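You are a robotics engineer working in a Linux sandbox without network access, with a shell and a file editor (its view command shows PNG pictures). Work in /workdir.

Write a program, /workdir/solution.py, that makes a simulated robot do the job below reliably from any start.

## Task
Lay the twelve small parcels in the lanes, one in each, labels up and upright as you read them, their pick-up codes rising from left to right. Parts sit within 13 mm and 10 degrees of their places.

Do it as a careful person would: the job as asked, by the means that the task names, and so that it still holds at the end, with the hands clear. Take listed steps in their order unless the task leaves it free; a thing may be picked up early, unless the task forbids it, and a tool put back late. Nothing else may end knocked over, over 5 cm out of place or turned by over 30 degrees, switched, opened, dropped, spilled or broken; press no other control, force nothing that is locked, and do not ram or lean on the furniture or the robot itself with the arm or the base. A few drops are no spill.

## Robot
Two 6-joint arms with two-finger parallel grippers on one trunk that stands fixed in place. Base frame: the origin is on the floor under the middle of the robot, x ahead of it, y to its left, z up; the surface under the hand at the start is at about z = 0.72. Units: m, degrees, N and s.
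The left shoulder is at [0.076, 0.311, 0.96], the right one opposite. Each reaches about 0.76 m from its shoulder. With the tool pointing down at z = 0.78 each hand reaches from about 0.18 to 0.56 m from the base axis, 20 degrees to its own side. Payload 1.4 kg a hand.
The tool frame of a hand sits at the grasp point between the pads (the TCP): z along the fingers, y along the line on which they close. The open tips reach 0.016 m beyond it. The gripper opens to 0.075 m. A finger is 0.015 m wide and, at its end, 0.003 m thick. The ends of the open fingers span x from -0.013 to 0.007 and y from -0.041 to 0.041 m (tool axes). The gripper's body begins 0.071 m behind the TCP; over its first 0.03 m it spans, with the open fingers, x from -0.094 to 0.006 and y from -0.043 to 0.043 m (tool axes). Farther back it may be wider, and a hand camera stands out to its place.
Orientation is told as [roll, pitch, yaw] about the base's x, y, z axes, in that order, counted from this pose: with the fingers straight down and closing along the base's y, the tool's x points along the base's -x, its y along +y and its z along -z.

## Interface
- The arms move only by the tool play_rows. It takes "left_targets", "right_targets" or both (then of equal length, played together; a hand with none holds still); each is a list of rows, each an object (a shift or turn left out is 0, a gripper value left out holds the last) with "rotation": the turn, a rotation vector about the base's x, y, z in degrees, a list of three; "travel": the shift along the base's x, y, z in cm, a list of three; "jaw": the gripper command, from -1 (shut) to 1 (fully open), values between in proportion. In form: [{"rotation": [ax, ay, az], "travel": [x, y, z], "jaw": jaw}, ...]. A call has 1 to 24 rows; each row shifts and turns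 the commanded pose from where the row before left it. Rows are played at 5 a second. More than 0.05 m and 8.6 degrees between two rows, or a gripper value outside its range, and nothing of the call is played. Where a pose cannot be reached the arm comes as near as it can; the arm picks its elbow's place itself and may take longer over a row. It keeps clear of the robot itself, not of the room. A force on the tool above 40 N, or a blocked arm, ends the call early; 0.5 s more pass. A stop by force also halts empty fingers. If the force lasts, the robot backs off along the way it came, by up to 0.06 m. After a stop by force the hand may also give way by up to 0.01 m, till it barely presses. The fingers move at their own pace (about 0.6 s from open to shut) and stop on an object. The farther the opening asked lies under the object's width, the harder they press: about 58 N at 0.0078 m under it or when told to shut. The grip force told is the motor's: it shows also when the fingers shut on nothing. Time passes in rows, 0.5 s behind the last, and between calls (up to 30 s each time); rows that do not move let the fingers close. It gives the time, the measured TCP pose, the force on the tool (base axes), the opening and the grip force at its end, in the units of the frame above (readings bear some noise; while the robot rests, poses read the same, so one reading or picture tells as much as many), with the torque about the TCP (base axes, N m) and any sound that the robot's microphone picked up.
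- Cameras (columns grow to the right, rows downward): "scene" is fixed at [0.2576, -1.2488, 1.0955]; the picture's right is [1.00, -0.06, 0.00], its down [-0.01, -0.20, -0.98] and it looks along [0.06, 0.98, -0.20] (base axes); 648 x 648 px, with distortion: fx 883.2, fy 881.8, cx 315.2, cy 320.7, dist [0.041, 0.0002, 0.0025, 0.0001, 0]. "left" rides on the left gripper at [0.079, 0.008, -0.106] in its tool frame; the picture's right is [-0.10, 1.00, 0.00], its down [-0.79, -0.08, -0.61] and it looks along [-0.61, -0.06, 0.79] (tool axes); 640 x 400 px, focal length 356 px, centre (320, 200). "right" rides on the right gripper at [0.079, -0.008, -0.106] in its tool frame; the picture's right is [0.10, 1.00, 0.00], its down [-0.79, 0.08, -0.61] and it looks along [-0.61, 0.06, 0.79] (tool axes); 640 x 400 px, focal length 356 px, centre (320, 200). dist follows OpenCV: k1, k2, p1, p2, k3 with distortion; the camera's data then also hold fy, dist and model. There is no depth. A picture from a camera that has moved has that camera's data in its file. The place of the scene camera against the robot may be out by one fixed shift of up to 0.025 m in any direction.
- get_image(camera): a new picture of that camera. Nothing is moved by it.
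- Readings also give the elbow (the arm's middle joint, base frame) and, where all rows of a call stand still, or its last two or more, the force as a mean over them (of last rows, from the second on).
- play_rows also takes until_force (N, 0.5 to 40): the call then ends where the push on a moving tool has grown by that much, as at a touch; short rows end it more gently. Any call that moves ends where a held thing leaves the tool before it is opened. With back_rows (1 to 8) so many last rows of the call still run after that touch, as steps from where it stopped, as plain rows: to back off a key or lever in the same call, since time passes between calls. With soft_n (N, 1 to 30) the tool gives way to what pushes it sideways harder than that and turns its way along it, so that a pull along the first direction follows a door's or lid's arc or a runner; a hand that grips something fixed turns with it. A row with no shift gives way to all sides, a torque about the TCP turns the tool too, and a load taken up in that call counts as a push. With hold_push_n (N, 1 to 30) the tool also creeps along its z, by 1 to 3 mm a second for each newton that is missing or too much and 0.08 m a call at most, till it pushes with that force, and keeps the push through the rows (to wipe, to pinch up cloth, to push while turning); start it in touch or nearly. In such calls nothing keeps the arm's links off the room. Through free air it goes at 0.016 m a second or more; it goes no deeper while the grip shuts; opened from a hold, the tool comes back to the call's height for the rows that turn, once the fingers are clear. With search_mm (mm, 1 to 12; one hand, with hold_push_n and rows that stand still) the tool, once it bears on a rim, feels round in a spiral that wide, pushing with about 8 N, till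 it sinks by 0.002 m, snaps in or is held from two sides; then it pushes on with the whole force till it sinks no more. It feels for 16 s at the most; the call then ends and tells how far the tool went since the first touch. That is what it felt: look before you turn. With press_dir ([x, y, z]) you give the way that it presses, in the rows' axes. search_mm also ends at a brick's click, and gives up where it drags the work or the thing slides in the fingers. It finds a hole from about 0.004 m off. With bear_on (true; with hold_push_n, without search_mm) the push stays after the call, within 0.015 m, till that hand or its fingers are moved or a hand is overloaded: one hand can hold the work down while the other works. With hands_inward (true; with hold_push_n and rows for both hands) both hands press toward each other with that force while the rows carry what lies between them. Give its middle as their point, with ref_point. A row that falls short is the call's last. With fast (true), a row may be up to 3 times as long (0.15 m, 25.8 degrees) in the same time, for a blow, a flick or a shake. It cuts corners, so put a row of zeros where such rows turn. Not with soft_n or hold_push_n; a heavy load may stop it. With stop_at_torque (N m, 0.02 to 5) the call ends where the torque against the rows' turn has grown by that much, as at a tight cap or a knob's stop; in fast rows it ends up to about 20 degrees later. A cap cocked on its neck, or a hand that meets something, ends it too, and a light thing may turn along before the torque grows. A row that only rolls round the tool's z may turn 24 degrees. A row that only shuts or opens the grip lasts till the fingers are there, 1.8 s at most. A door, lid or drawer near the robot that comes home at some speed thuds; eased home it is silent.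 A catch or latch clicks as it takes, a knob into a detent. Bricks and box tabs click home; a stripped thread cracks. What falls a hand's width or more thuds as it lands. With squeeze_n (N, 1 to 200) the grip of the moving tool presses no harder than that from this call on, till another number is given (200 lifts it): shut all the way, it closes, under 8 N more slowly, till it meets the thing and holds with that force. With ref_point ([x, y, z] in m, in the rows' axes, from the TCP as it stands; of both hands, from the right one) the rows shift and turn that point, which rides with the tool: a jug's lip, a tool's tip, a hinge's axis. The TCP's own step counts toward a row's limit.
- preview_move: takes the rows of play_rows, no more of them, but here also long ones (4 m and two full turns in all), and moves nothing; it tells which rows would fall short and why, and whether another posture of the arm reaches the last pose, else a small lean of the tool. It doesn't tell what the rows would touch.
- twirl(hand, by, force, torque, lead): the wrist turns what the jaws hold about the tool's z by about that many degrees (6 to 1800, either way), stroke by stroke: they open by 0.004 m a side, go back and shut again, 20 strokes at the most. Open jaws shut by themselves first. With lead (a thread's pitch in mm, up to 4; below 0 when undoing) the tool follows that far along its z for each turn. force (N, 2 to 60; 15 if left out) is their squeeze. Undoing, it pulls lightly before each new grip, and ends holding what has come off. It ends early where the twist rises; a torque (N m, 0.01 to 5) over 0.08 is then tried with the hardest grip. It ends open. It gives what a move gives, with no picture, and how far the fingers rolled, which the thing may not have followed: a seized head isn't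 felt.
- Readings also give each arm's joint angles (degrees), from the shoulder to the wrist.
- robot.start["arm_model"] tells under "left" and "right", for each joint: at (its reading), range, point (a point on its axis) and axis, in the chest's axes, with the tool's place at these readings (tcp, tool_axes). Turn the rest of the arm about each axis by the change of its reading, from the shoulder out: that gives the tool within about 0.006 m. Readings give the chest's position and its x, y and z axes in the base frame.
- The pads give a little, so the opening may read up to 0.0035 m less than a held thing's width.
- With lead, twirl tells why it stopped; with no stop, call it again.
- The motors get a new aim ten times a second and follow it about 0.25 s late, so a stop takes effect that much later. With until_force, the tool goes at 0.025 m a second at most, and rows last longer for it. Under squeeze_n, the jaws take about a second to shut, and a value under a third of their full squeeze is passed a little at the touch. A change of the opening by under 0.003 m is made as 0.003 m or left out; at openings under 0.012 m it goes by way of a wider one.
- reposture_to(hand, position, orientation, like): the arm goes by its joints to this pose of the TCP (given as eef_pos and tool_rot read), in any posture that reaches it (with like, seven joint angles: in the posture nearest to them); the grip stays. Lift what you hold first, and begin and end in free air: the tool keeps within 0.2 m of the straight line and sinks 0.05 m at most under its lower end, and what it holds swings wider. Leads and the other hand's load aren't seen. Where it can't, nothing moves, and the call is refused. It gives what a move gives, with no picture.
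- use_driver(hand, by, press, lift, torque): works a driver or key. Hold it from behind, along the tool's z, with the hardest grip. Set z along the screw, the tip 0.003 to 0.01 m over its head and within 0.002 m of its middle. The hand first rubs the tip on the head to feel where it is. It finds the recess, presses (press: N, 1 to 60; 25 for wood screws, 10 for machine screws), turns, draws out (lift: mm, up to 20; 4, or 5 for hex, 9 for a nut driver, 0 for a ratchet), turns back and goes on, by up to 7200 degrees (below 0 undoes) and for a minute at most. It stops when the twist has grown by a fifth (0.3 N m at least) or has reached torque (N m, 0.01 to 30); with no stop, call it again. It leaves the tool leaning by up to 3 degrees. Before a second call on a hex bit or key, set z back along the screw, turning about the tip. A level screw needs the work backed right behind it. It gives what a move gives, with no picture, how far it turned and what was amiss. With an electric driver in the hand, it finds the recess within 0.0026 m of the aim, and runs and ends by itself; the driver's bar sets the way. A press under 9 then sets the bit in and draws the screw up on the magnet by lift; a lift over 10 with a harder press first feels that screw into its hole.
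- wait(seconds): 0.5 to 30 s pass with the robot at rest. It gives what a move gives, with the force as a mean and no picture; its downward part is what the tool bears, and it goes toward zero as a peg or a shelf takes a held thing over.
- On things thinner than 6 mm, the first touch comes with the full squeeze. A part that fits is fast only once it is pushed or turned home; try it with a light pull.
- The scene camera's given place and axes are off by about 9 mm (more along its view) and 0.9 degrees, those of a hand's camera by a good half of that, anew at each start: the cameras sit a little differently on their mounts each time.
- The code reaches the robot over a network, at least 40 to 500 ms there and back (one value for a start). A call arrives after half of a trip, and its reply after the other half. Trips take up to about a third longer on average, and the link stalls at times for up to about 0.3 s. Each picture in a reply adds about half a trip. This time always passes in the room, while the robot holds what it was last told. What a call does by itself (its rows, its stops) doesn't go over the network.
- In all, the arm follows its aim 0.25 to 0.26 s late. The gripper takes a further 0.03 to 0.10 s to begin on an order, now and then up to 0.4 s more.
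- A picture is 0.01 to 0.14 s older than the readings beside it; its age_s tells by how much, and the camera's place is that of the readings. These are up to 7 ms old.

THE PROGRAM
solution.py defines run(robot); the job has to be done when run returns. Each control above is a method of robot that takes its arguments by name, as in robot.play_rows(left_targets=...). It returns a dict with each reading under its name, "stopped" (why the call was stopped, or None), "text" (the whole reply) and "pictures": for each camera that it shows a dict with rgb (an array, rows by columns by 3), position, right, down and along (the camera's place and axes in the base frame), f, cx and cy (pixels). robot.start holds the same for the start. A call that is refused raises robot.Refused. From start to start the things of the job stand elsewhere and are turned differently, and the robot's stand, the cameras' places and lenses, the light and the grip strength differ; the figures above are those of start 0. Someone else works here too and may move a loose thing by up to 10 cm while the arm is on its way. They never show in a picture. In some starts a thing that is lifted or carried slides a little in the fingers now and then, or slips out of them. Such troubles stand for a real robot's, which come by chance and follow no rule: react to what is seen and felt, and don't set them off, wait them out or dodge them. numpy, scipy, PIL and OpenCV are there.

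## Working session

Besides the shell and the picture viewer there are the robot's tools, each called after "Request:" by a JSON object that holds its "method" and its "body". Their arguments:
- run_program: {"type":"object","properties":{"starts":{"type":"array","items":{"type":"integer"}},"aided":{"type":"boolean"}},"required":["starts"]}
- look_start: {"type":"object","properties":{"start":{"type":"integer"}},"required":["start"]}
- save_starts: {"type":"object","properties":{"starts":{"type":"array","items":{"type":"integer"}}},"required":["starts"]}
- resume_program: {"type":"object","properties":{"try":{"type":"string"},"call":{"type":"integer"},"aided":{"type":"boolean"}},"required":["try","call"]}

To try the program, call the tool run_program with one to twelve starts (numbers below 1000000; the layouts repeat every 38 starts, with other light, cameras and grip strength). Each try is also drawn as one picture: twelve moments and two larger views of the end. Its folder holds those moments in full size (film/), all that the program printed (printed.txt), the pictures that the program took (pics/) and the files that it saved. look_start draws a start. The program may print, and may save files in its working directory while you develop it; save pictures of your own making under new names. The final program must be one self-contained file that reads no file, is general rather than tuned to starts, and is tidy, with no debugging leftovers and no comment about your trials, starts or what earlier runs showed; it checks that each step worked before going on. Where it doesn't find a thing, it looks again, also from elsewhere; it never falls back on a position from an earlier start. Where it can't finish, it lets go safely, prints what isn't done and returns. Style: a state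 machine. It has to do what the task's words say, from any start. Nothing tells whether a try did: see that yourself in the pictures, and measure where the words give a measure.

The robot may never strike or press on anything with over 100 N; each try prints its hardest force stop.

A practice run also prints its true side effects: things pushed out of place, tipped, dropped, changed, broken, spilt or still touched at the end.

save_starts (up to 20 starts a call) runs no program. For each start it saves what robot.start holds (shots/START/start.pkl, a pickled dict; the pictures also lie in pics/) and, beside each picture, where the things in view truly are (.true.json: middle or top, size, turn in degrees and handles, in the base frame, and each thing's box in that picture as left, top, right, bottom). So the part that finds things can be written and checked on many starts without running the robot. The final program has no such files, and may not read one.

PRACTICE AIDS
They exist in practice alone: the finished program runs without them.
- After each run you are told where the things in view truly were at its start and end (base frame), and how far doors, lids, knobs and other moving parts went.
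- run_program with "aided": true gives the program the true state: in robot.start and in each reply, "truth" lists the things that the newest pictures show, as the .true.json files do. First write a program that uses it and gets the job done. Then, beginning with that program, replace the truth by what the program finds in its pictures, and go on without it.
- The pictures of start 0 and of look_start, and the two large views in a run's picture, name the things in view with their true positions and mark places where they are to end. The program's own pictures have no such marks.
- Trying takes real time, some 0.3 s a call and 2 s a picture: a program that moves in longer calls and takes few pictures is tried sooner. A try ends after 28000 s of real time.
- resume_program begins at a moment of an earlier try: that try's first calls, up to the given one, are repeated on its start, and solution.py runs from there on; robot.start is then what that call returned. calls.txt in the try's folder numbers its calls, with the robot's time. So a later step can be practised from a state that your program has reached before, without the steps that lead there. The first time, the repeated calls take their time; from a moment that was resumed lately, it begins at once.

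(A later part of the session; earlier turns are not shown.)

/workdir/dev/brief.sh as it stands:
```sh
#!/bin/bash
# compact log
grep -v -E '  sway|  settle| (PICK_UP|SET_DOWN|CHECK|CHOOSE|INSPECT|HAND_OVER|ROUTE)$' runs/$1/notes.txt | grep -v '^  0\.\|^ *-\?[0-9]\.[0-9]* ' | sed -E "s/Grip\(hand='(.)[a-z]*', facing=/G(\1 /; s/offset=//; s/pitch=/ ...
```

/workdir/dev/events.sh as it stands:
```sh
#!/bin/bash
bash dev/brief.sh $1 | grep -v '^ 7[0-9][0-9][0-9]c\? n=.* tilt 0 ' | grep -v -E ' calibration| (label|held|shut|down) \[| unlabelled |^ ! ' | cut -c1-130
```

```bash
cd /workdir && cat src/10_geometry.py src/45_arms.py; cat dev/lib.py
```

```text
import collections
import contextlib
import enum
import functools
import itertools
import math
from dataclasses import dataclass, replace

import cv2
import numpy as np
from scipy.spatial.transform import Rotation

# ----------------------------------------------------------------------------
# Geometry. Poses are 4 x 4 matrices; lengths are in metres, angles in degrees.
#
# Table frame:  origin on the table top under the middle of the rack, x away
#               from the robot, y to the left, z up.
# Hand frame:   at the grasp point; z up the fingers, y the closing line, the
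#               camera on the -x side.
# Parcel frame: at its middle; z out of the labelled face, x to the head of
#               the writing.
# ----------------------------------------------------------------------------

SIDE = {"left": 1, "right": -1}
TABLE_HEIGHT = 0.72
TABLE_FRONT, TABLE_END, WALL = -0.2956, 0.549, 0.128

LANES = 12
LANE_PITCH = 0.072
LANE_FLOOR = 0.012
RACK_END = 0.438
RACK_FRONT, RACK_BACK = -0.094, 0.073
DIVIDER_TOP, DIVIDER_HALF = 0.020, 0.0036
SIGN_FOOT, SIGN_HEAD = (-0.0930, 0.0020), (-0.0730, 0.0170)  # x, z of the sloped strip
SIGN_RED = (-0.438, 0.307)                                   # y span of its red part


def shift(x=0.0, y=0.0, z=0.0):
    pose = np.eye(4)
    pose[:3, 3] = x, y, z
    return pose


def turn(axis, degrees):
    i, j = {"x": (1, 2), "y": (2, 0), "z": (0, 1)}[axis]
    c, s = math.cos(math.radians(degrees)), math.sin(math.radians(degrees))
    pose = np.eye(4)
    pose[i, i], pose[i, j], pose[j, i], pose[j, j] = c, -s, s, c
    return pose


def nudge(six):
    """The pose of a shift and a rotation vector."""
    pose = shift(*six[:3])
    pose[:3, :3] = cv2.Rodrigues(np.radians(six[3:6]))[0]
    return pose


def inverse(pose):
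    back = np.eye(4)
    back[:3, :3] = pose[:3, :3].T
    back[:3, 3] = -pose[:3, :3].T @ pose[:3, 3]
    return back


def apply(pose, points):
    """Points under one pose, or a list of points under each of many poses."""
    origin = pose[:3, 3] if pose.ndim == 2 else pose[..., None, :3, 3]
    return np.asarray(points) @ pose[..., :3, :3].swapaxes(-1, -2) + origin


def between(start, end):
    """The shift and the rotation vector from one pose to another, in their common frame."""
    twist = Rotation.from_matrix(end[:3, :3] @ start[:3, :3].T).as_rotvec(degrees=True)
    return np.r_[end[:3, 3] - start[:3, 3], twist]


def moved(pose, six):
    """The counterpart of `between`."""
    out = nudge(six) @ pose
    out[:3, 3] = pose[:3, 3] + six[:3]
    return out


def relative(start, end):
    """The shift and the rotation vector from one pose to another, along the first one's axes."""
    return between(np.eye(4), inverse(start) @ end)


def apart(a, b):
    """The distance and the angle between two poses."""
    six = between(a, b)
    return np.linalg.norm(six[:3]), np.linalg.norm(six[3:])


def heading(pose):
    return math.degrees(math.atan2(pose[1, 0], pose[0, 0]))


def levelled(pose):
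    return shift(*pose[:3, 3]) @ turn("z", heading(pose))


def other_hand(hand):
    return "left" if hand == "right" else "right"


def lane_y(lane):
    return ((LANES - 1) / 2 - lane) * LANE_PITCH


# ----------------------------------------------------------------------------
# Arm kinematics, in the frame of the arm's own shoulder
# ----------------------------------------------------------------------------

SHOULDER = {hand: shift(0.06, 0.3 * side, 0.96) for hand, side in SIDE.items()}
JOINT_LOW = np.array([-148.0, -88.0, 22.0, -88.0, -88.0, -118.0])
JOINT_HIGH = np.array([148.0, 118.0, 175.0, 88.0, 88.0, 118.0])
SHOULDER_OUT, UPPER_ARM, FOREARM, ELBOW_CRANK, WRIST = 0.02, 0.264, 0.245, 0.06, 0.074
WRIST_IN_HAND = np.array([0.044, 0.0, 0.1663])


def forward(q):
    return (turn("z", q[0]) @ shift(x=SHOULDER_OUT) @ turn("y", q[1]) @ shift(z=UPPER_ARM)
            @ turn("y", q[2] - 90) @ shift(FOREARM, 0, ELBOW_CRANK) @ turn("y", q[3] - 90)
            @ shift(z=-WRIST) @ turn("x", q[4]) @ turn("z", q[5]) @ shift(*-WRIST_IN_HAND))


def joints_for(poses):
    """The joint angles for one pose of the hand or many; beyond its reach the arm is stretched."""
    x, y, z = np.moveaxis(poses[..., :3, :3] @ WRIST_IN_HAND + poses[..., :3, 3], -1, 0)
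    swing = np.arctan2(y, x)
    cos, sin = np.cos(swing)[..., None], np.sin(swing)[..., None]
    ahead = cos * poses[..., 0, :3] + sin * poses[..., 1, :3]
    aside = cos * poses[..., 1, :3] - sin * poses[..., 0, :3]
    pitch = np.arctan2(ahead[..., 2], poses[..., 2, 2])
    out = np.hypot(x, y) - SHOULDER_OUT + WRIST * np.sin(pitch)
    up = z + WRIST * np.cos(pitch)
    forearm = math.hypot(FOREARM, ELBOW_CRANK)
    bend = np.arccos(np.clip((out ** 2 + up ** 2 - UPPER_ARM ** 2 - forearm ** 2)
                             / (2 * UPPER_ARM * forearm), -1, 1))
    lift = np.arctan2(out, up) - np.arctan2(forearm * np.sin(bend), UPPER_ARM + forearm * np.cos(bend))
    elbow = bend + math.atan2(ELBOW_CRANK, FOREARM)
    return np.degrees(np.stack([swing, lift, elbow, pitch + math.pi - lift - elbow,
                                np.arcsin(np.clip(-aside[..., 2], -1, 1)),
                                np.arctan2(aside[..., 0], aside[..., 1])], axis=-1))


def joint_room(q):
    return np.minimum(q - JOINT_LOW, JOINT_HIGH - q).min(axis=-1)
# ----------------------------------------------------------------------------
# Moving the arms and looking
# ----------------------------------------------------------------------------

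SQUEEZE, TOUCH, CLASP = 25.0, 20.0, 5.0   # newtons
BRISK, SLOW = 0.035, 0.010    # metres a row
ROW_TURN, ROWS_A_CALL = 7.5, 24
HELD_BACK = 0.012             # a hand that stays this far from its aim has met something
EASING = (0.45, 0.15)         # of a last row, left for two shorter ones


class Stopped(Exception):
    """A move ended early."""


class Arms:
    """Both arms, steered by true poses in the table frame."""

    def __init__(self, robot):
        self.robot, self.reading, self.calibration = robot, robot.start, Calibration()
        self.bias = {hand: np.zeros(3) for hand in SIDE}
        self.bias = {hand: self.drift(hand, robot.start["pictures"][hand]) for hand in SIDE}

    def told(self, hand):
        """The hand's pose as read, in the base frame."""
        roll, pitch, yaw = self.reading[hand + "_tool_rot"]
        return (shift(*self.reading[hand + "_eef_pos"] + self.bias[hand])
                @ turn("z", yaw) @ turn("y", pitch) @ turn("x", roll))

    def drift(self, hand, picture):
        """How far a picture's camera is from where the last reading has it."""
        return picture["position"] - apply(self.told(hand), CAMERA_MOUNT[hand][:3, 3])

    def joints(self, hand):
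        return joints_for(inverse(SHOULDER[hand]) @ self.told(hand))

    def pose(self, hand):
        return self.calibration.hand_pose(hand, self.joints(hand))

    def gap(self, hand):
        return self.reading[hand + "_finger_gap"]

    def rows(self, hand, legs, stride):
        """Rows of even length along each leg, a list of poses, from where the hand is."""
        rows, last, joints = [], self.told(hand), [self.joints(hand)]
        for leg in legs:
            joints = np.r_[joints[-1:], self.calibration.joints(hand, np.array(leg))]
            aims = [last] + [SHOULDER[hand] @ forward(q) for q in joints[1:]]
            steps = np.array([between(*pair) for pair in itertools.pairwise(aims)])
            lengths = 1e-6 + np.max([np.linalg.norm(steps[:, :3], axis=1) / stride,
                                     np.linalg.norm(steps[:, 3:], axis=1) / ROW_TURN,
                                     abs(np.diff(joints, axis=0)).max(axis=1) / ROW_TURN], axis=0)
            marks = np.r_[0, lengths.cumsum()]
            count = math.ceil(marks[-1])
            ticks = np.r_[1:count, count - np.array(EASING if leg is legs[-1] else ()), count]
            for mark in ticks / count * marks[-1]:
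                index = np.searchsorted(marks, mark) - 1
                aim = moved(aims[index], steps[index] * (mark - marks[index]) / lengths[index])
                step, last = between(last, aim), aim
                rows.append({"travel": (100 * step[:3]).tolist(), "rotation": step[3:].tolist()})
        return rows

    def play(self, rows, **options):
        """Plays {hand: rows}, the shorter list held at its end."""
        count = max(map(len, rows.values()))
        rows = {hand: own + [{}] * (count - len(own)) for hand, own in rows.items()}
        size = math.ceil(count / math.ceil(count / ROWS_A_CALL))
        for first in range(0, count, size):
            targets = {hand + "_targets": own[first:first + size] for hand, own in rows.items()}
            self.reading = self.robot.play_rows(**targets, **options)
            if self.reading["stopped"]:
                raise Stopped(self.reading["stopped"])

    def move(self, hand, *legs, stride=BRISK, gap=None, **options):
        rows = self.rows(hand, legs, stride)
        if gap is not None:
            rows[0]["jaw"] = jaw_for(gap)
        self.play({hand: rows}, **options)
        if apart(self.pose(hand), legs[-1][-1])[0] > 0.03:
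            raise Stopped(f"the {hand} hand fell short")

    def settle(self, hand, pose, within, **options):
        """Makes up for the arm's friction till it rests this near a pose, along the hand's axes.

        It gives up before it would press hard on something that holds the hand back.
        """
        pressed = np.zeros(3)
        for _ in range(4):
            off = relative(pose, self.pose(hand))
            note(self, '  settle', off * MM, self.joints(hand)[2], self.reading[hand + '_contact_force'])
            if (abs(off[:3]) < within).all() and np.linalg.norm(off[3:]) < 1.2:
                return
            if pressed.any() and np.linalg.norm(pressed + off[:3]) > 0.008:
                return
            pressed += off[:3]
            self.move(hand, [pose], stride=SLOW, **options)

    def feel_way(self, hand, pose, within):
        """Goes gently to a pose, or until it touches; returns how far from it the hand stays."""
        with contextlib.suppress(Stopped):
            self.move(hand, line(self.pose(hand), pose), stride=SLOW, until_force=TOUCH)
            if apart(self.pose(hand), pose)[0] < HELD_BACK:
                self.settle(hand, pose, within, until_force=TOUCH)
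        return apart(self.pose(hand), pose)[0]

    def carry_between(self, middle, path):
        """Presses both hands toward a point between them, takes it along a path, and parts them."""
        to_base = inverse(self.calibration.base)[:3, :3]
        rows, steps = [{}] * 6, np.diff(path, axis=0)
        length = np.linalg.norm(steps, axis=1).sum()
        for step in steps:
            count = math.ceil(np.linalg.norm(step) / length * 15)
            rows += [{"travel": (100 * to_base @ step / count).tolist()}] * count
        self.play({hand: rows for hand in SIDE}, hands_inward=True, hold_push_n=CLASP,
                  ref_point=(to_base @ (middle - self.pose("right")[:3, 3])).tolist())
        note(self, 'clasped', self.reading['text'])
        self.play({hand: [{"travel": [0, 0.5 * side, 0]}] * 7 for hand, side in SIDE.items()})

    def set_gap(self, hand, gap):
        self.play({hand: [{"jaw": jaw_for(gap)}]}, squeeze_n=SQUEEZE)

    def look(self, hand):
        """A picture from the hand's camera, taken once the arm has stopped swaying."""
        for _ in range(3):
            picture = self.robot.get_image(camera=hand)["pictures"][hand]
            note(self, '  sway', self.drift(hand, picture) * 1e3, self.joints(hand)[2])
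            if np.linalg.norm(self.drift(hand, picture)) < 0.0013:
                break
            self.reading = self.robot.wait(seconds=0.5)
        view = View(hand, picture, self.gap(hand))
        view.place(self.calibration)
        view.hide_gripper(self.calibration.mount(hand), 6)
        return view


def jaw_for(gap):
    return float(np.clip(2 * gap / WIDEST - 1, -1, 1))


def line(start, end):
    return [moved(start, share * between(start, end)) for share in np.linspace(0, 1, 7)[1:]]


def raised(pose, height=CARRY_HEIGHT):
    return shift(z=max(0.0, height - pose[2, 3])) @ pose


def is_low(pose):
    return pose[2, 3] < CARRY_HEIGHT - 0.02
import glob,pickle,sys,time
for _f in sorted(glob.glob('/workdir/src/[1-9]*.py')): exec(compile(open(_f).read(),_f,'exec'))
np.set_printoptions(precision=2,suppress=True,linewidth=220)
def load_views(run):
    L=pickle.load(open(f'/workdir/runs/{run}/log.pkl','rb'))
    V=[View(e['h'],e['pic'],e['read'][e['h']+'_finger_gap']) for e in L]
    for v,e in zip(V,L): v.tag=e['tag']
    return V
def sheet(ims,cols,name='a',scale=1):
    ims=[np.clip(np.nan_to_num(i),0,255).astype(np.uint8) for i in ims]
    ims=[cv2.cvtColor(i,cv2.COLOR_GRAY2BGR) if i.ndim==2 else i[...,::-1] for i in ims]
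    ims+=[np.zeros_like(ims[0])]*(-len(ims)%cols)
    m=np.vstack([np.hstack(ims[i:i+cols]) for i in range(0,len(ims),cols)])
    cv2.imwrite(f'/workdir/tmp/{name}.png',cv2.resize(m,None,fx=scale,fy=scale,interpolation=cv2.INTER_AREA if scale<1 else cv2.INTER_CUBIC))
def load_cal(run):
    V=[v for v in load_views(run) if v.tag!='first']+start_views(run)
    vals,guess,sl=pickle.load(open(f'/workdir/runs/{run}/cal.pkl','rb'))
    C=Calibration(*guess[:2]);C.adopt(vals)
    for v,s in zip(V,sl):
        v.slack=s;v.place(C);v.hide_gripper(C.mount(v.hand),10)
    return C,V

def start_views(run):
    S=pickle.load(open(f'/workdir/shots/{run.split("start")[1]}/start.pkl','rb'))
    return [View(h,S['pictures'][h],S[h+'_finger_gap']) for h in SIDE]
import json
RACKS={24:(.47,0),7:(.57,.05),9:(.62,0),26:(.57,.15),28:(.47,-.05),35:(.47,.05)}
def truth(k):
    d=json.load(open(f'/workdir/shots/{k}/pics/000_scene.true.json'));X,Y=RACKS[k%38];out=[]
    for t in d['things']:
        c=t['centre'];out.append(dict(x=c[0]-X,y=c[1]-Y,top=t['foot_top_z'][1]-.72,yaw=wrap(t['yaw']+90),size=t['size'],down=t['tilt']>90))
    return out
def grid(w,h,step):
    a,b=np.meshgrid((np.arange(w)-(w-1)/2)*step,(np.arange(h)-(h-1)/2)*step)
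    return np.dstack([-b,-a,0*a])
def run_views(run):
    out={}
    with open(f'/workdir/runs/{run}/views.pkl','rb') as f:
        while True:
            try: n,h,p,g=pickle.load(f)
            except EOFError: break
            out[n]=(h,p,g)
    return out
def run_states(run):
    out=[]
    with open(f'/workdir/runs/{run}/states.pkl','rb') as f:
        while True:
            try: out.append(pickle.load(f))
            except EOFError: return out
def run_state(run,n,full=False):
    S=[s for s in run_states(run) if s['call']<=n][-1];C=Calibration(*S['guess'][:2]);C.adopt(S['values'])
    return (C,[Parcel(*p) for p in S['parcels']])+((S,) if full else ())
def note(*a): pass
MM=np.array([1e3,1e3,1e3,1,1,1])
def get_view(VV,n,C,margin=6):
    h,p,g=VV[n];p=dict(p);p['rgb']=cv2.imdecode(p['rgb'],1);v=View(h,p,g);v.place(C);v.hide_gripper(C.mount(h),margin);return v
def overlay(v,P):
    im=v.rgb.copy();im[np.isnan(v.grey)]//=2
    for p in P:
        c=v.pixels(apply(p.pose,CORNERS*p.size)).astype(int)
        for i,j in itertools.combinations(range(8),2):
            if bin(i^j).count('1')==1 and (c[[i,j]]!=-9).all(): cv2.line(im,tuple(c[i].tolist()),tuple(c[j].tolist()),(0,255,0),1)
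        if p.face_up:
            c=v.pixels(apply(p.pose@p.label,np.array([[1,1,0],[1,-1,0],[-1,-1,0],[-1,1,0]])*[.0145,.021,0])).astype(np.int32)
            cv2.polylines(im,[c],True,(255,0,255),1)
    return im
def wrap(d): return (d+180.)%360.-180.
CODES=[tuple(map(int,str(c))) for c in (7012,7021,7035,7053,7102,7120,7146,7208,7280,7304,7340,7415)]
def surveys(run):
    """(first call, last call, state after) of each survey"""
    S=run_states(run);return [(a['call'],b['call'],b) for a,b in zip(S,S[1:]) if a['state']=='SURVEY' and b['state']=='CHOOSE']
def survey_views(run,k,VV=None):
    VV=VV or run_views(run);a,b,S=surveys(run)[k];C=Calibration(*S['guess'][:2]);C.adopt(S['values'])
    return C,[get_view(VV,n,C) for n in VV if a<n<=b and (n+2 not in VV or VV[n+2][0]!=VV[n][0] or n+1 in VV)],[Parcel(*p) for p in S['parcels']]
def cs(c): return ''.join(map(str,c or '?'))
```

View /workdir/start0/pics/000_scene.png

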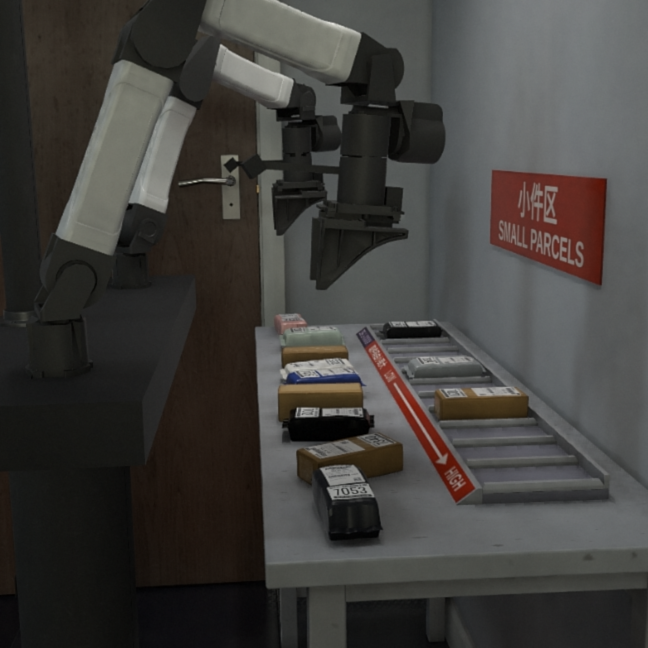

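```bash
cd /workdir && ls runs | tail -30; ls runs/017_start48; cat runs/017_start48/printed.txt | tail; bash dev/events.sh 017_start48 | tail -40
```

```text
015_start30
015_start31
015_start34
015_start36
015_start37
015_start8
016_start0
016_start1
016_start10
016_start11
016_start12
016_start2
016_start3
016_start4
016_start5
016_start6
016_start7
016_start9
017_start38
017_start39
017_start40
017_start41
017_start42
017_start43
017_start44
017_start45
017_start46
017_start47
017_start48
017_start49
calls.txt
film
film.png
notes.txt
pics
printed.txt
solution.py
states.pkl
views.pkl
SET_DOWN ended early: stopped in row 9 (left hand): the held thing left the tool; the commanded pose is now the measured one
SET_DOWN ended early: stopped in row 4 (left hand): the held thing left the tool; the commanded pose is now the measured one
SET_DOWN ended early: stopped in row 18 (left hand): the held thing left the tool; the commanded pose is now the measured one
PICK_UP ended early: stopped in row 5 (right hand): the held thing left the tool; the commanded pose is now the measured one
SET_DOWN ended early: stopped in row 5 (right hand): the held thing left the tool; the commanded pose is now the measured one
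HAND_OVER ended early: stopped in row 7 (right hand): the held thing left the tool; the commanded pose is now the measured one
PICK_UP ended early: stopped in row 5 (right hand): the held thing left the tool; the commanded pose is now the measured one
Not in place: unread
 572 1809 1223.8 box [85.8 88.9] [ 1.9 2.2 -0. 0. -0. 3.6]
 580 1836 1242.5 read []
 580 1836 1242.5 grasp [-4.9 -0.1 2.2 -0. 0.1 0.3] -0.0326
 584 1850 1251.5 taken [ 0.4 -1.4 -0.8 -0.1 -0.1 -0.4] 0.0527 0.0384
 587 1861 1258.8 onward 1.7804 [-0.165 -0.24 0. ] -60.0
 592 1877 1271.6 SURVEY
 646 2053 1385.4 parcels 12 
 ? n=0 [-268.5 -94.5 16.2] yaw 64.0 tilt 180 [116.6 50.9 32.4]
 ? n=0 [-167. -237.4 17.6] yaw 118.5 tilt 180 [117. 54. 35.2]
 646 2055 1385.4 move None [-0.167 -0.237 0.018] 118 G(r 0, 0.025, -10) False
 648 2076 1402.5 box [78.6 99.9] [-4.9 0.5 -0. 0. -0. 0.1]
 653 2091 1414.7 STOP stopped in row 7 (right hand): the held thing left the tool; the commanded pose is now the measured one
 653 2091 1414.7 RECOVER
 654 2094 1418.4 SURVEY
 703 2236 1512.4 parcels 12 
 ? n=0 [-268.6 -94.7 16. ] yaw 64.2 tilt 180 [115.9 50.7 32.1]
 703 2238 1512.4 move 7415 [-0.186 -0.152 0.019] -173 G(r 180, 0.0, 12) (([-0.145, -0.216, 0. ]), 105)
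 705 2250 1525.8 label False
 707 2254 1528.5 label False
 707 2254 1528.5 SURVEY
 756 2415 1627.8 parcels 12 
 ? n=0 [-268.4 -94.4 16.1] yaw 64.3 tilt 180 [115.9 50.4 32.2]
 756 2419 1627.8 move 7035 [-0.186 0.095 0.013] 180 G(l 180, 0.0, 12) (([-0.185, 0.096, 0. ]), 75)
 770 2472 1664.6 move 7035 [-0.184 0.095 0.014] 75 G(l 0, 0.0, -10) (([-0.004, 0.252, 0.012]), 0)
 786 2522 1699.6 move 7053 [-0.199 -0.428 0.02 ] -146 G(r 180, 0.0, 12) (([-0.165, -0.096, 0. ]), -120)
 800 2570 1730.5 move 7053 [-0.165 -0.094 0.02 ] -120 G(l 0, 0.0, -18) (([-0.004, 0.18 , 0.012]), 0)
 815 2620 1764.6 SURVEY
 864 2812 1864.6 parcels 12 
 ? n=0 [-268.4 -94.3 16.6] yaw 64.1 tilt 180 [116.2 50.4 33.2]
 864 2817 1864.6 move 7415 [-0.196 -0.243 0.019] -173 G(r 180, 0.0, 12) (([-0.145, -0.288, 0. ]), 90)
 870 2847 1887.9 STOP stopped in row 5 (right hand): the held thing left the tool; the commanded pose is now the measured one
 870 2847 1887.9 RECOVER
 871 2851 1891.1 SURVEY
 922 3023 1990.3 parcels 12 
 ? n=0 [-268.6 -94.8 16.1] yaw 64.1 tilt 180 [115.1 50.8 32.2]
 922 3027 1990.3 move 7415 [-0.196 -0.243 0.019] -167 G(l 0, 0.0, -18) (([-0.165, -0.264, 0. ]), -60)
 937 3085 2031.6 move 7415 [-0.165 -0.264 0.019] -60 G(r 0, 0.0, -10) (([-0.004, -0.396, 0.012]), 0)
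 951 3129 2065.1 SURVEY
1000 3297 2166.7 parcels 12 
 ? n=0 [-268.6 -94.6 16.4] yaw 64.1 tilt 180 [115.6 50.8 32.8]
```

```bash
cd /workdir && cat src/20_calibration.py; ls shots | tr '\n' ' '
```

```text
# ----------------------------------------------------------------------------
# Pictures from the hand cameras
# ----------------------------------------------------------------------------

def camera_mount(side):
    along = np.array([0.609, -0.0598 * side, -0.7909])
    right = np.array([0.0975 * side, 0.9952, 0.0])
    mount = shift(-0.0798, 0.0078 * side, 0.1066)
    mount[:3, :3] = Rotation.from_matrix(np.c_[right, np.cross(along, right), along]).as_matrix()
    return mount


CAMERA_MOUNT = {hand: camera_mount(side) for hand, side in SIDE.items()}

# Corners of the left finger, y counted from its pad.
FINGER = np.array([[-0.007, 0.0, -0.016], [0.007, 0.0, -0.016], [-0.007, 0.003, -0.016],
                   [-0.007, 0.0, 0.070], [0.060, 0.0, 0.060], [0.094, 0.0, 0.070],
                   [-0.007, 0.028, 0.055], [0.060, 0.028, 0.060]])
FINGERTIP = np.array([-0.005, 0.0017, -0.016])
GRIPPER_ROW = 318  # below this row a picture shows the gripper's body
UNSEEN = -9        # the pixel given for a point behind the camera


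class View:
    """A picture and the true pose of the camera that took it."""

    def __init__(self, hand, picture, gap):
        self.hand, self.gap, self.rgb = hand, gap, picture["rgb"]
        self.lens = np.array([[picture["f"], 0, picture["cx"] - 0.5],
                              [0, picture["f"], picture["cy"] - 0.5], [0, 0, 1]])
        told = shift(*picture["position"])
        told[:3, :3] = Rotation.from_matrix(
            np.c_[picture["right"], picture["down"], picture["along"]]).as_matrix()
        self.joints = joints_for(inverse(SHOULDER[hand]) @ told @ inverse(CAMERA_MOUNT[hand]))
        self.slack = np.zeros(6)
        self.pose = self.grey = None

    def place(self, calibration):
        self.pose = calibration.camera_pose(self)

    def hide_gripper(self, mount, margin, fingers=(1, -1)):
        """Prepares the grey picture, with NaN where the gripper is seen."""
        self.grey = self.rgb.mean(axis=2, dtype=np.float32)
        self.grey[GRIPPER_ROW:] = np.nan
        for side in fingers:
            corners = (FINGER + [0, self.gap / 2, 0]) * [1, side, 1]
            self.grey[self.silhouette(corners, mount, margin)] = np.nan

    @property
    def colour(self):
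        return np.where(np.isnan(self.grey)[..., None], np.float32(np.nan), self.rgb)

    def silhouette(self, corners, pose=None, margin=0):
        """The pixels that a convex body covers, and so many more round it."""
        covered, pixels = np.zeros(self.rgb.shape[:2], np.uint8), self.pixels(corners, pose)
        if (pixels != UNSEEN).all():
            outline = cv2.convexHull(pixels.astype(np.int32))
            cv2.fillConvexPoly(covered, outline, 1)
            cv2.polylines(covered, [outline], True, 1, 2 * margin)
        return covered > 0

    @property
    def eye(self):
        return self.pose[:3, 3]

    def pixels(self, points, pose=None):
        """Where points are seen; with `pose`, points of the frame in which the camera has it."""
        local = apply(inverse(self.pose if pose is None else pose), points) @ self.lens.T
        return np.where(local[..., 2:] > 0.02, local[..., :2] / np.maximum(local[..., 2:], 0.02), UNSEEN)

    def rays(self, pixels):
        return np.c_[pixels, np.ones(len(pixels))] @ np.linalg.inv(self.lens).T @ self.pose[:3, :3].T

    def ground(self, height):
        """For each pixel, the point at which its ray comes down to this height."""
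        rays = self.rays(np.indices(self.rgb.shape[:2])[::-1].reshape(2, -1).T)
        points = self.eye + rays * (height - self.eye[2]) / np.minimum(rays[:, 2:], -1e-6)
        return points.reshape(self.rgb.shape)

    def sample(self, image, points):
        """The values of one of this view's images at a two-dimensional array of points."""
        return cv2.remap(image, self.pixels(points).astype(np.float32), None, cv2.INTER_LINEAR,
                         borderValue=(np.nan,) * 3)

    def red(self):
        """1 where the red of the rack's strip is seen, 0 elsewhere, NaN on the gripper."""
        colour = cv2.GaussianBlur(self.colour, (3, 3), 0)
        share = (colour[..., 0] - colour[..., 1]) / (colour.sum(axis=2) + 20)
        return np.where(np.isnan(share), np.nan, share > 0.26).astype(np.float32)


# ----------------------------------------------------------------------------
# Calibration: the rack's known edges tell where the arms truly are
# ----------------------------------------------------------------------------

class Calibration:
    """Maps between what the motors read and true poses in the table frame.

    Its values are the rack's x, y and turn before the robot and, for each arm,
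    the shoulder's pose (6), five joint zeros, the sag of two wrist joints and
    the camera's seat on its mount (6).
    """

    ARM_GUESS = np.r_[np.zeros(4), -0.5, 0.0, 1.1, -0.5, np.zeros(3), -1.2, -0.8, np.zeros(6)]
    ARM_SPREAD = np.r_[[0.01] * 3, [1.5] * 3, 0.7, 0.7, 2.5, 2.5, 4.0, 0.5, 0.7,
                       0.004, 0.004, 0.006, [0.5] * 3]
    VIEW_SPREAD = np.r_[[0.0004] * 3, [0.08] * 3]

    def __init__(self, rack_x=0.0, rack_y=0.0):
        self.guess = np.r_[rack_x, rack_y, 0.0, self.ARM_GUESS, self.ARM_GUESS]
        self.spread = np.r_[0.05, 0.08, 3.0, self.ARM_SPREAD, self.ARM_SPREAD]
        self.adopt(self.guess.copy())

    def adopt(self, values):
        self.values = values
        self.arm = dict(zip(SIDE, values[3:].reshape(2, -1)))
        self.base = turn("z", -values[2]) @ shift(-values[0], -values[1], -TABLE_HEIGHT)
        self.shoulder = {hand: self.base @ SHOULDER[hand] @ nudge(self.arm[hand][:6]) for hand in SIDE}
        self.from_table = {hand: inverse(pose) for hand, pose in self.shoulder.items()}

    def mount(self, hand):
        return moved(CAMERA_MOUNT[hand], self.arm[hand][13:])

    def joint_error(self, hand, q):
        arm, pitch = self.arm[hand], np.radians(q[..., 1:4].sum(axis=-1) - 180)
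        error = np.zeros_like(q) + np.r_[0.0, arm[6:11]]
        error[..., 3] += arm[11] * np.sin(pitch)
        error[..., 4] += arm[12] * np.sin(np.radians(q[..., 4])) * np.cos(pitch)
        return error

    def hand_pose(self, hand, q):
        return self.shoulder[hand] @ forward(q + self.joint_error(hand, q))

    def camera_pose(self, view):
        return moved(self.hand_pose(view.hand, view.joints) @ self.mount(view.hand), view.slack)

    def joints(self, hand, pose):
        """The readings of the joints at which the hand truly has this pose."""
        q = joints_for(self.from_table[hand] @ pose)
        return q - self.joint_error(hand, q - self.joint_error(hand, q))

    def fit(self, views):
        """Fits all values to the views, from coarse to fine; tells whether they agree."""
        stages = [(strip_sides, 0.060, 12.0), (strip_sides, 0.020, 3.0), (strip_outline, 0.020, 3.0),
                  (rack_edges, 0.016, 2.0), (rack_edges, 0.006, 1.0), (rack_edges, 0.003, 0.6)]
        tips = fingertips(views)
        for view in views:
            view.hide_gripper(self.mount(view.hand), 22)
            view.place(self)
        for finder, reach, scatter in stages:
            sightings = [finder(view, reach) for view in views]
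            for softness in (6.0, 3.0, 1.5, 1.0, 1.0):
                misses = self.improve(views, sightings, tips, scatter * softness)
        return all(sum((abs(miss) < 1.0).sum() for view, miss in zip(views, misses)
                       if view.hand == hand) > 300 for hand in SIDE)

    def improve(self, views, sightings, tips, scatter):
        """One robust Gauss-Newton step; returns each view's misses in pixels."""
        count = len(self.values)
        spread = np.r_[self.spread, np.tile(self.VIEW_SPREAD, len(views))]
        offset = np.r_[self.values - self.guess, np.ravel([view.slack for view in views])]
        normal, gradient = np.eye(len(spread)), offset / spread
        slopes = self.slopes(lambda: [between(view.pose, self.camera_pose(view)) for view in views])
        misses = []
        for index, (view, (points, alongs, pixels)) in enumerate(zip(views, sightings)):
            rays = view.rays(pixels)
            rays *= view.lens[0, 0] / np.linalg.norm(rays, axis=1, keepdims=True)
            planes = np.cross(points - view.eye, alongs)
            lengths = np.linalg.norm(planes, axis=1, keepdims=True)
            miss = (rays * planes / lengths).sum(axis=1)
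            by_pose = np.c_[np.cross(rays, alongs), np.radians(np.cross(rays, planes))] / lengths
            slope = np.zeros((len(miss), len(spread)))
            slope[:, :count] = by_pose @ slopes[index]
            slope[:, count + 6 * index:count + 6 * index + 6] = by_pose * self.VIEW_SPREAD
            weight = 0.5 / scatter ** 2 / (1 + (miss / scatter) ** 2) ** 2
            normal += slope.T @ (slope * weight[:, None])
            gradient += slope.T @ (miss * weight)
            misses.append(miss)
        miss = self.tip_misses(tips)
        slope = self.slopes(lambda: self.tip_misses(tips) - miss)
        weight = 1 / (1 + (miss / scatter / 3) ** 2) ** 2
        normal[:count, :count] += slope.T @ (slope * weight[:, None])
        gradient[:count] += slope.T @ (miss * weight)
        step = -np.linalg.solve(normal, gradient) * spread
        self.adopt(self.values + step[:count])
        for view, slack in zip(views, step[count:].reshape(-1, 6)):
            view.slack += slack
            view.place(self)
        return misses

    def slopes(self, change):
        """How a result changes when each value changes by its spread; values on the last axis."""
        values, columns = self.values, []
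        for step in 1e-3 * np.diag(self.spread):
            self.adopt(values + step)
            columns.append(np.array(change()) / 1e-3)
        self.adopt(values)
        return np.stack(columns, axis=-1)

    def tip_misses(self, tips):
        return np.ravel([view.pixels(point, self.mount(view.hand)) - pixel
                         for view, point, pixel in tips])


def fingertips(views):
    """Finds the fingertips, which stay dark while the scene changes: (view, point, pixel) each."""
    tips = []
    for hand, wide in itertools.product(SIDE, (False, True)):
        alike = [view for view in views if view.hand == hand and (view.gap > 0.07) == wide]
        if len(alike) < 2:
            continue
        brightest = np.max([view.rgb[:220].mean(axis=2) for view in alike], axis=0)
        _, blobs = cv2.connectedComponents((brightest < 0.5 * np.median(brightest)).astype(np.uint8))
        pixels = []
        for blob in np.flatnonzero(np.bincount(blobs[-1])[1:] > 15) + 1:
            rows, columns = np.nonzero(blobs == blob)
            pixels.append((columns[rows < rows[0] + 3].mean(), rows[0] - 0.5))
        if len(pixels) == 2:
            tips += [(alike[0], (FINGERTIP + [0, alike[0].gap / 2, 0]) * [1, side, 1], pixel)
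                     for side, pixel in zip((-1, 1), sorted(pixels))]
    return tips


X_AXIS, Y_AXIS, Z_AXIS = np.eye(3)
SIGN_SLOPE = np.array([SIGN_HEAD[0] - SIGN_FOOT[0], 0, SIGN_HEAD[1] - SIGN_FOOT[1]])
SIGN_SLOPE /= np.linalg.norm(SIGN_SLOPE)
SCAN_STEP = 0.0005


def scan(view, image, points, along, across, reach):
    """Profiles of an image across an edge at the given points, and the offsets they cover."""
    offsets = np.arange(-round(reach / SCAN_STEP), round(reach / SCAN_STEP) + 1) * SCAN_STEP
    lines = points[:, None] + offsets[:, None] * across
    profiles = np.mean([view.sample(image, lines + aside * along)
                        for aside in (-0.002, -0.001, 0, 0.001, 0.002)], axis=0)
    return profiles, offsets


def sighting(view, points, along, across, offsets, found):
    """Points of an edge, its direction there and the pixels at which it was seen."""
    seen = view.pixels(points + offsets[:, None] * across)
    return points[found], np.tile(along, (found.sum(), 1)), seen[found]


def together(parts):
    return tuple(np.concatenate(column) for column in zip(*parts))


def red_border(view, red, points, along, outward, reach, blank):
    """Where the red ends going outward, if a stretch without red is in view beyond."""
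    profiles, offsets = scan(view, red, points, along, outward, reach + blank)
    last = profiles.shape[1] - 1 - np.argmax(profiles[:, ::-1] > 0.5, axis=1)
    beyond = last[:, None] + np.arange(1, round(blank / SCAN_STEP))
    padded = np.pad(profiles, ((0, 0), (0, beyond.shape[1] + 1)), constant_values=np.nan)
    found = ~np.isnan(np.take_along_axis(padded, beyond, axis=1)).any(axis=1)
    return sighting(view, points, along, outward, offsets[last], found)


def strip_line(x_z, ys):
    return np.c_[np.full(len(ys), x_z[0]), ys, np.full(len(ys), x_z[1])]


def strip_sides(view, reach):
    red, ys = view.red(), np.arange(SIGN_RED[0], SIGN_RED[1], 0.015)
    return together([
        red_border(view, red, strip_line(SIGN_FOOT, ys), Y_AXIS, -SIGN_SLOPE, reach, 0.006),
        red_border(view, red, strip_line(SIGN_HEAD, ys), Y_AXIS, SIGN_SLOPE, reach, 0.006)])


def strip_outline(view, reach):
    red, parts = view.red(), [strip_sides(view, reach)]
    for y, outward in zip(SIGN_RED, (-Y_AXIS, Y_AXIS)):
        points = strip_line(SIGN_FOOT, [y]) + np.linspace(0.005, 0.020, 8)[:, None] * SIGN_SLOPE
        parts.append(red_border(view, red, points, SIGN_SLOPE, outward, 0.12, 0.035))
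    return together(parts)


def brightness_edge(view, image, points, along, across, reach, half_width=None):
    """Finds a rise in brightness along `across`, or a bright bar of the given half width."""
    bar = round((half_width or 0) / SCAN_STEP)
    profiles, offsets = scan(view, image, points, along, across, reach + (bar + 5) * SCAN_STEP)
    level = np.log(profiles + 15)
    rise = sum(level[:, 4 + k:level.shape[1] - 4 + k] - level[:, 4 - k:level.shape[1] - 4 - k]
               for k in (1, 2, 3)) / 3
    if bar:
        up, down = np.maximum(rise[:, :-2 * bar], 0), np.maximum(-rise[:, 2 * bar:], 0)
        rise = np.sqrt(up * down)
    offsets = offsets[4 + bar:len(offsets) - 4 - bar]
    found = ~np.isnan(rise).any(axis=1)
    rise = np.nan_to_num(rise)
    peak = np.argmax(rise[:, 1:-1], axis=1) + 1
    before, top, after = (rise[np.arange(len(rise)), peak + k] for k in (-1, 0, 1))
    found &= (top > 0.025) & (top > before) & (top > after)
    fine = (before - after) / np.minimum(2 * (before + after - 2 * top), -1e-6)
    return sighting(view, points, along, across, offsets[peak] + fine * SCAN_STEP, found)


def rack_edges(view, reach):
    green = np.ascontiguousarray(view.colour[..., 1])
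    ys = np.arange(-RACK_END + 0.01, RACK_END, 0.015)
    bars = np.array([[x, lane_y(lane - 0.5), DIVIDER_TOP] for lane in range(LANES + 1)
                     for x in np.arange(-0.052, 0.05, 0.012)])
    bars = bars[abs(bars[:, 1] - view.eye[1]) < 0.8 * view.eye[2]]
    front = strip_line((TABLE_FRONT, 0), np.arange(-TABLE_END + 0.02, TABLE_END, 0.015))
    parts = [brightness_edge(view, green, front, Y_AXIS, X_AXIS, reach)]
    if len(bars):
        parts.append(brightness_edge(view, green, bars, X_AXIS, Y_AXIS, reach, DIVIDER_HALF))
    if reach > 0.004:
        return together(parts + [strip_outline(view, reach)])
    for x_z, outward in ((SIGN_FOOT, -SIGN_SLOPE), (SIGN_HEAD, SIGN_SLOPE)):
        parts.append(brightness_edge(view, green, strip_line(x_z, ys), Y_AXIS, outward, reach))
    return together(parts)


def locate_rack(views):
    """The rack's rough x and y before the robot from one view of each hand, or None."""
    strips = {}
    for view in views:
        view.place(Calibration())
        view.hide_gripper(CAMERA_MOUNT[view.hand], 0)
        rays = view.rays(np.argwhere(view.red() > 0.5)[:, ::-1])
        rays = rays[rays[:, 2] < -0.3]
        points = view.eye + rays * ((SIGN_HEAD[1] / 2 - view.eye[2]) / rays[:, 2:])
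        if len(points) < 300:
            return None
        nearest = np.percentile(points[:, 0], 10)
        strips[view.hand] = points[points[:, 0] < nearest + 0.09]
    x = np.mean([np.median(points[:, 0]) for points in strips.values()])
    ends = np.percentile(strips["left"][:, 1], 99.5) + np.percentile(strips["right"][:, 1], 0.5)
    return x - (SIGN_FOOT[0] + SIGN_HEAD[0]) / 2, (ends - sum(SIGN_RED)) / 2


0 1 10 11 12 13 14 15 16 17 18 19 2 20 21 22 23 24 25 26 27 28 29 3 30 31 32 33 34 35 36 37 38 4 45 5 6 7 8 9 
```

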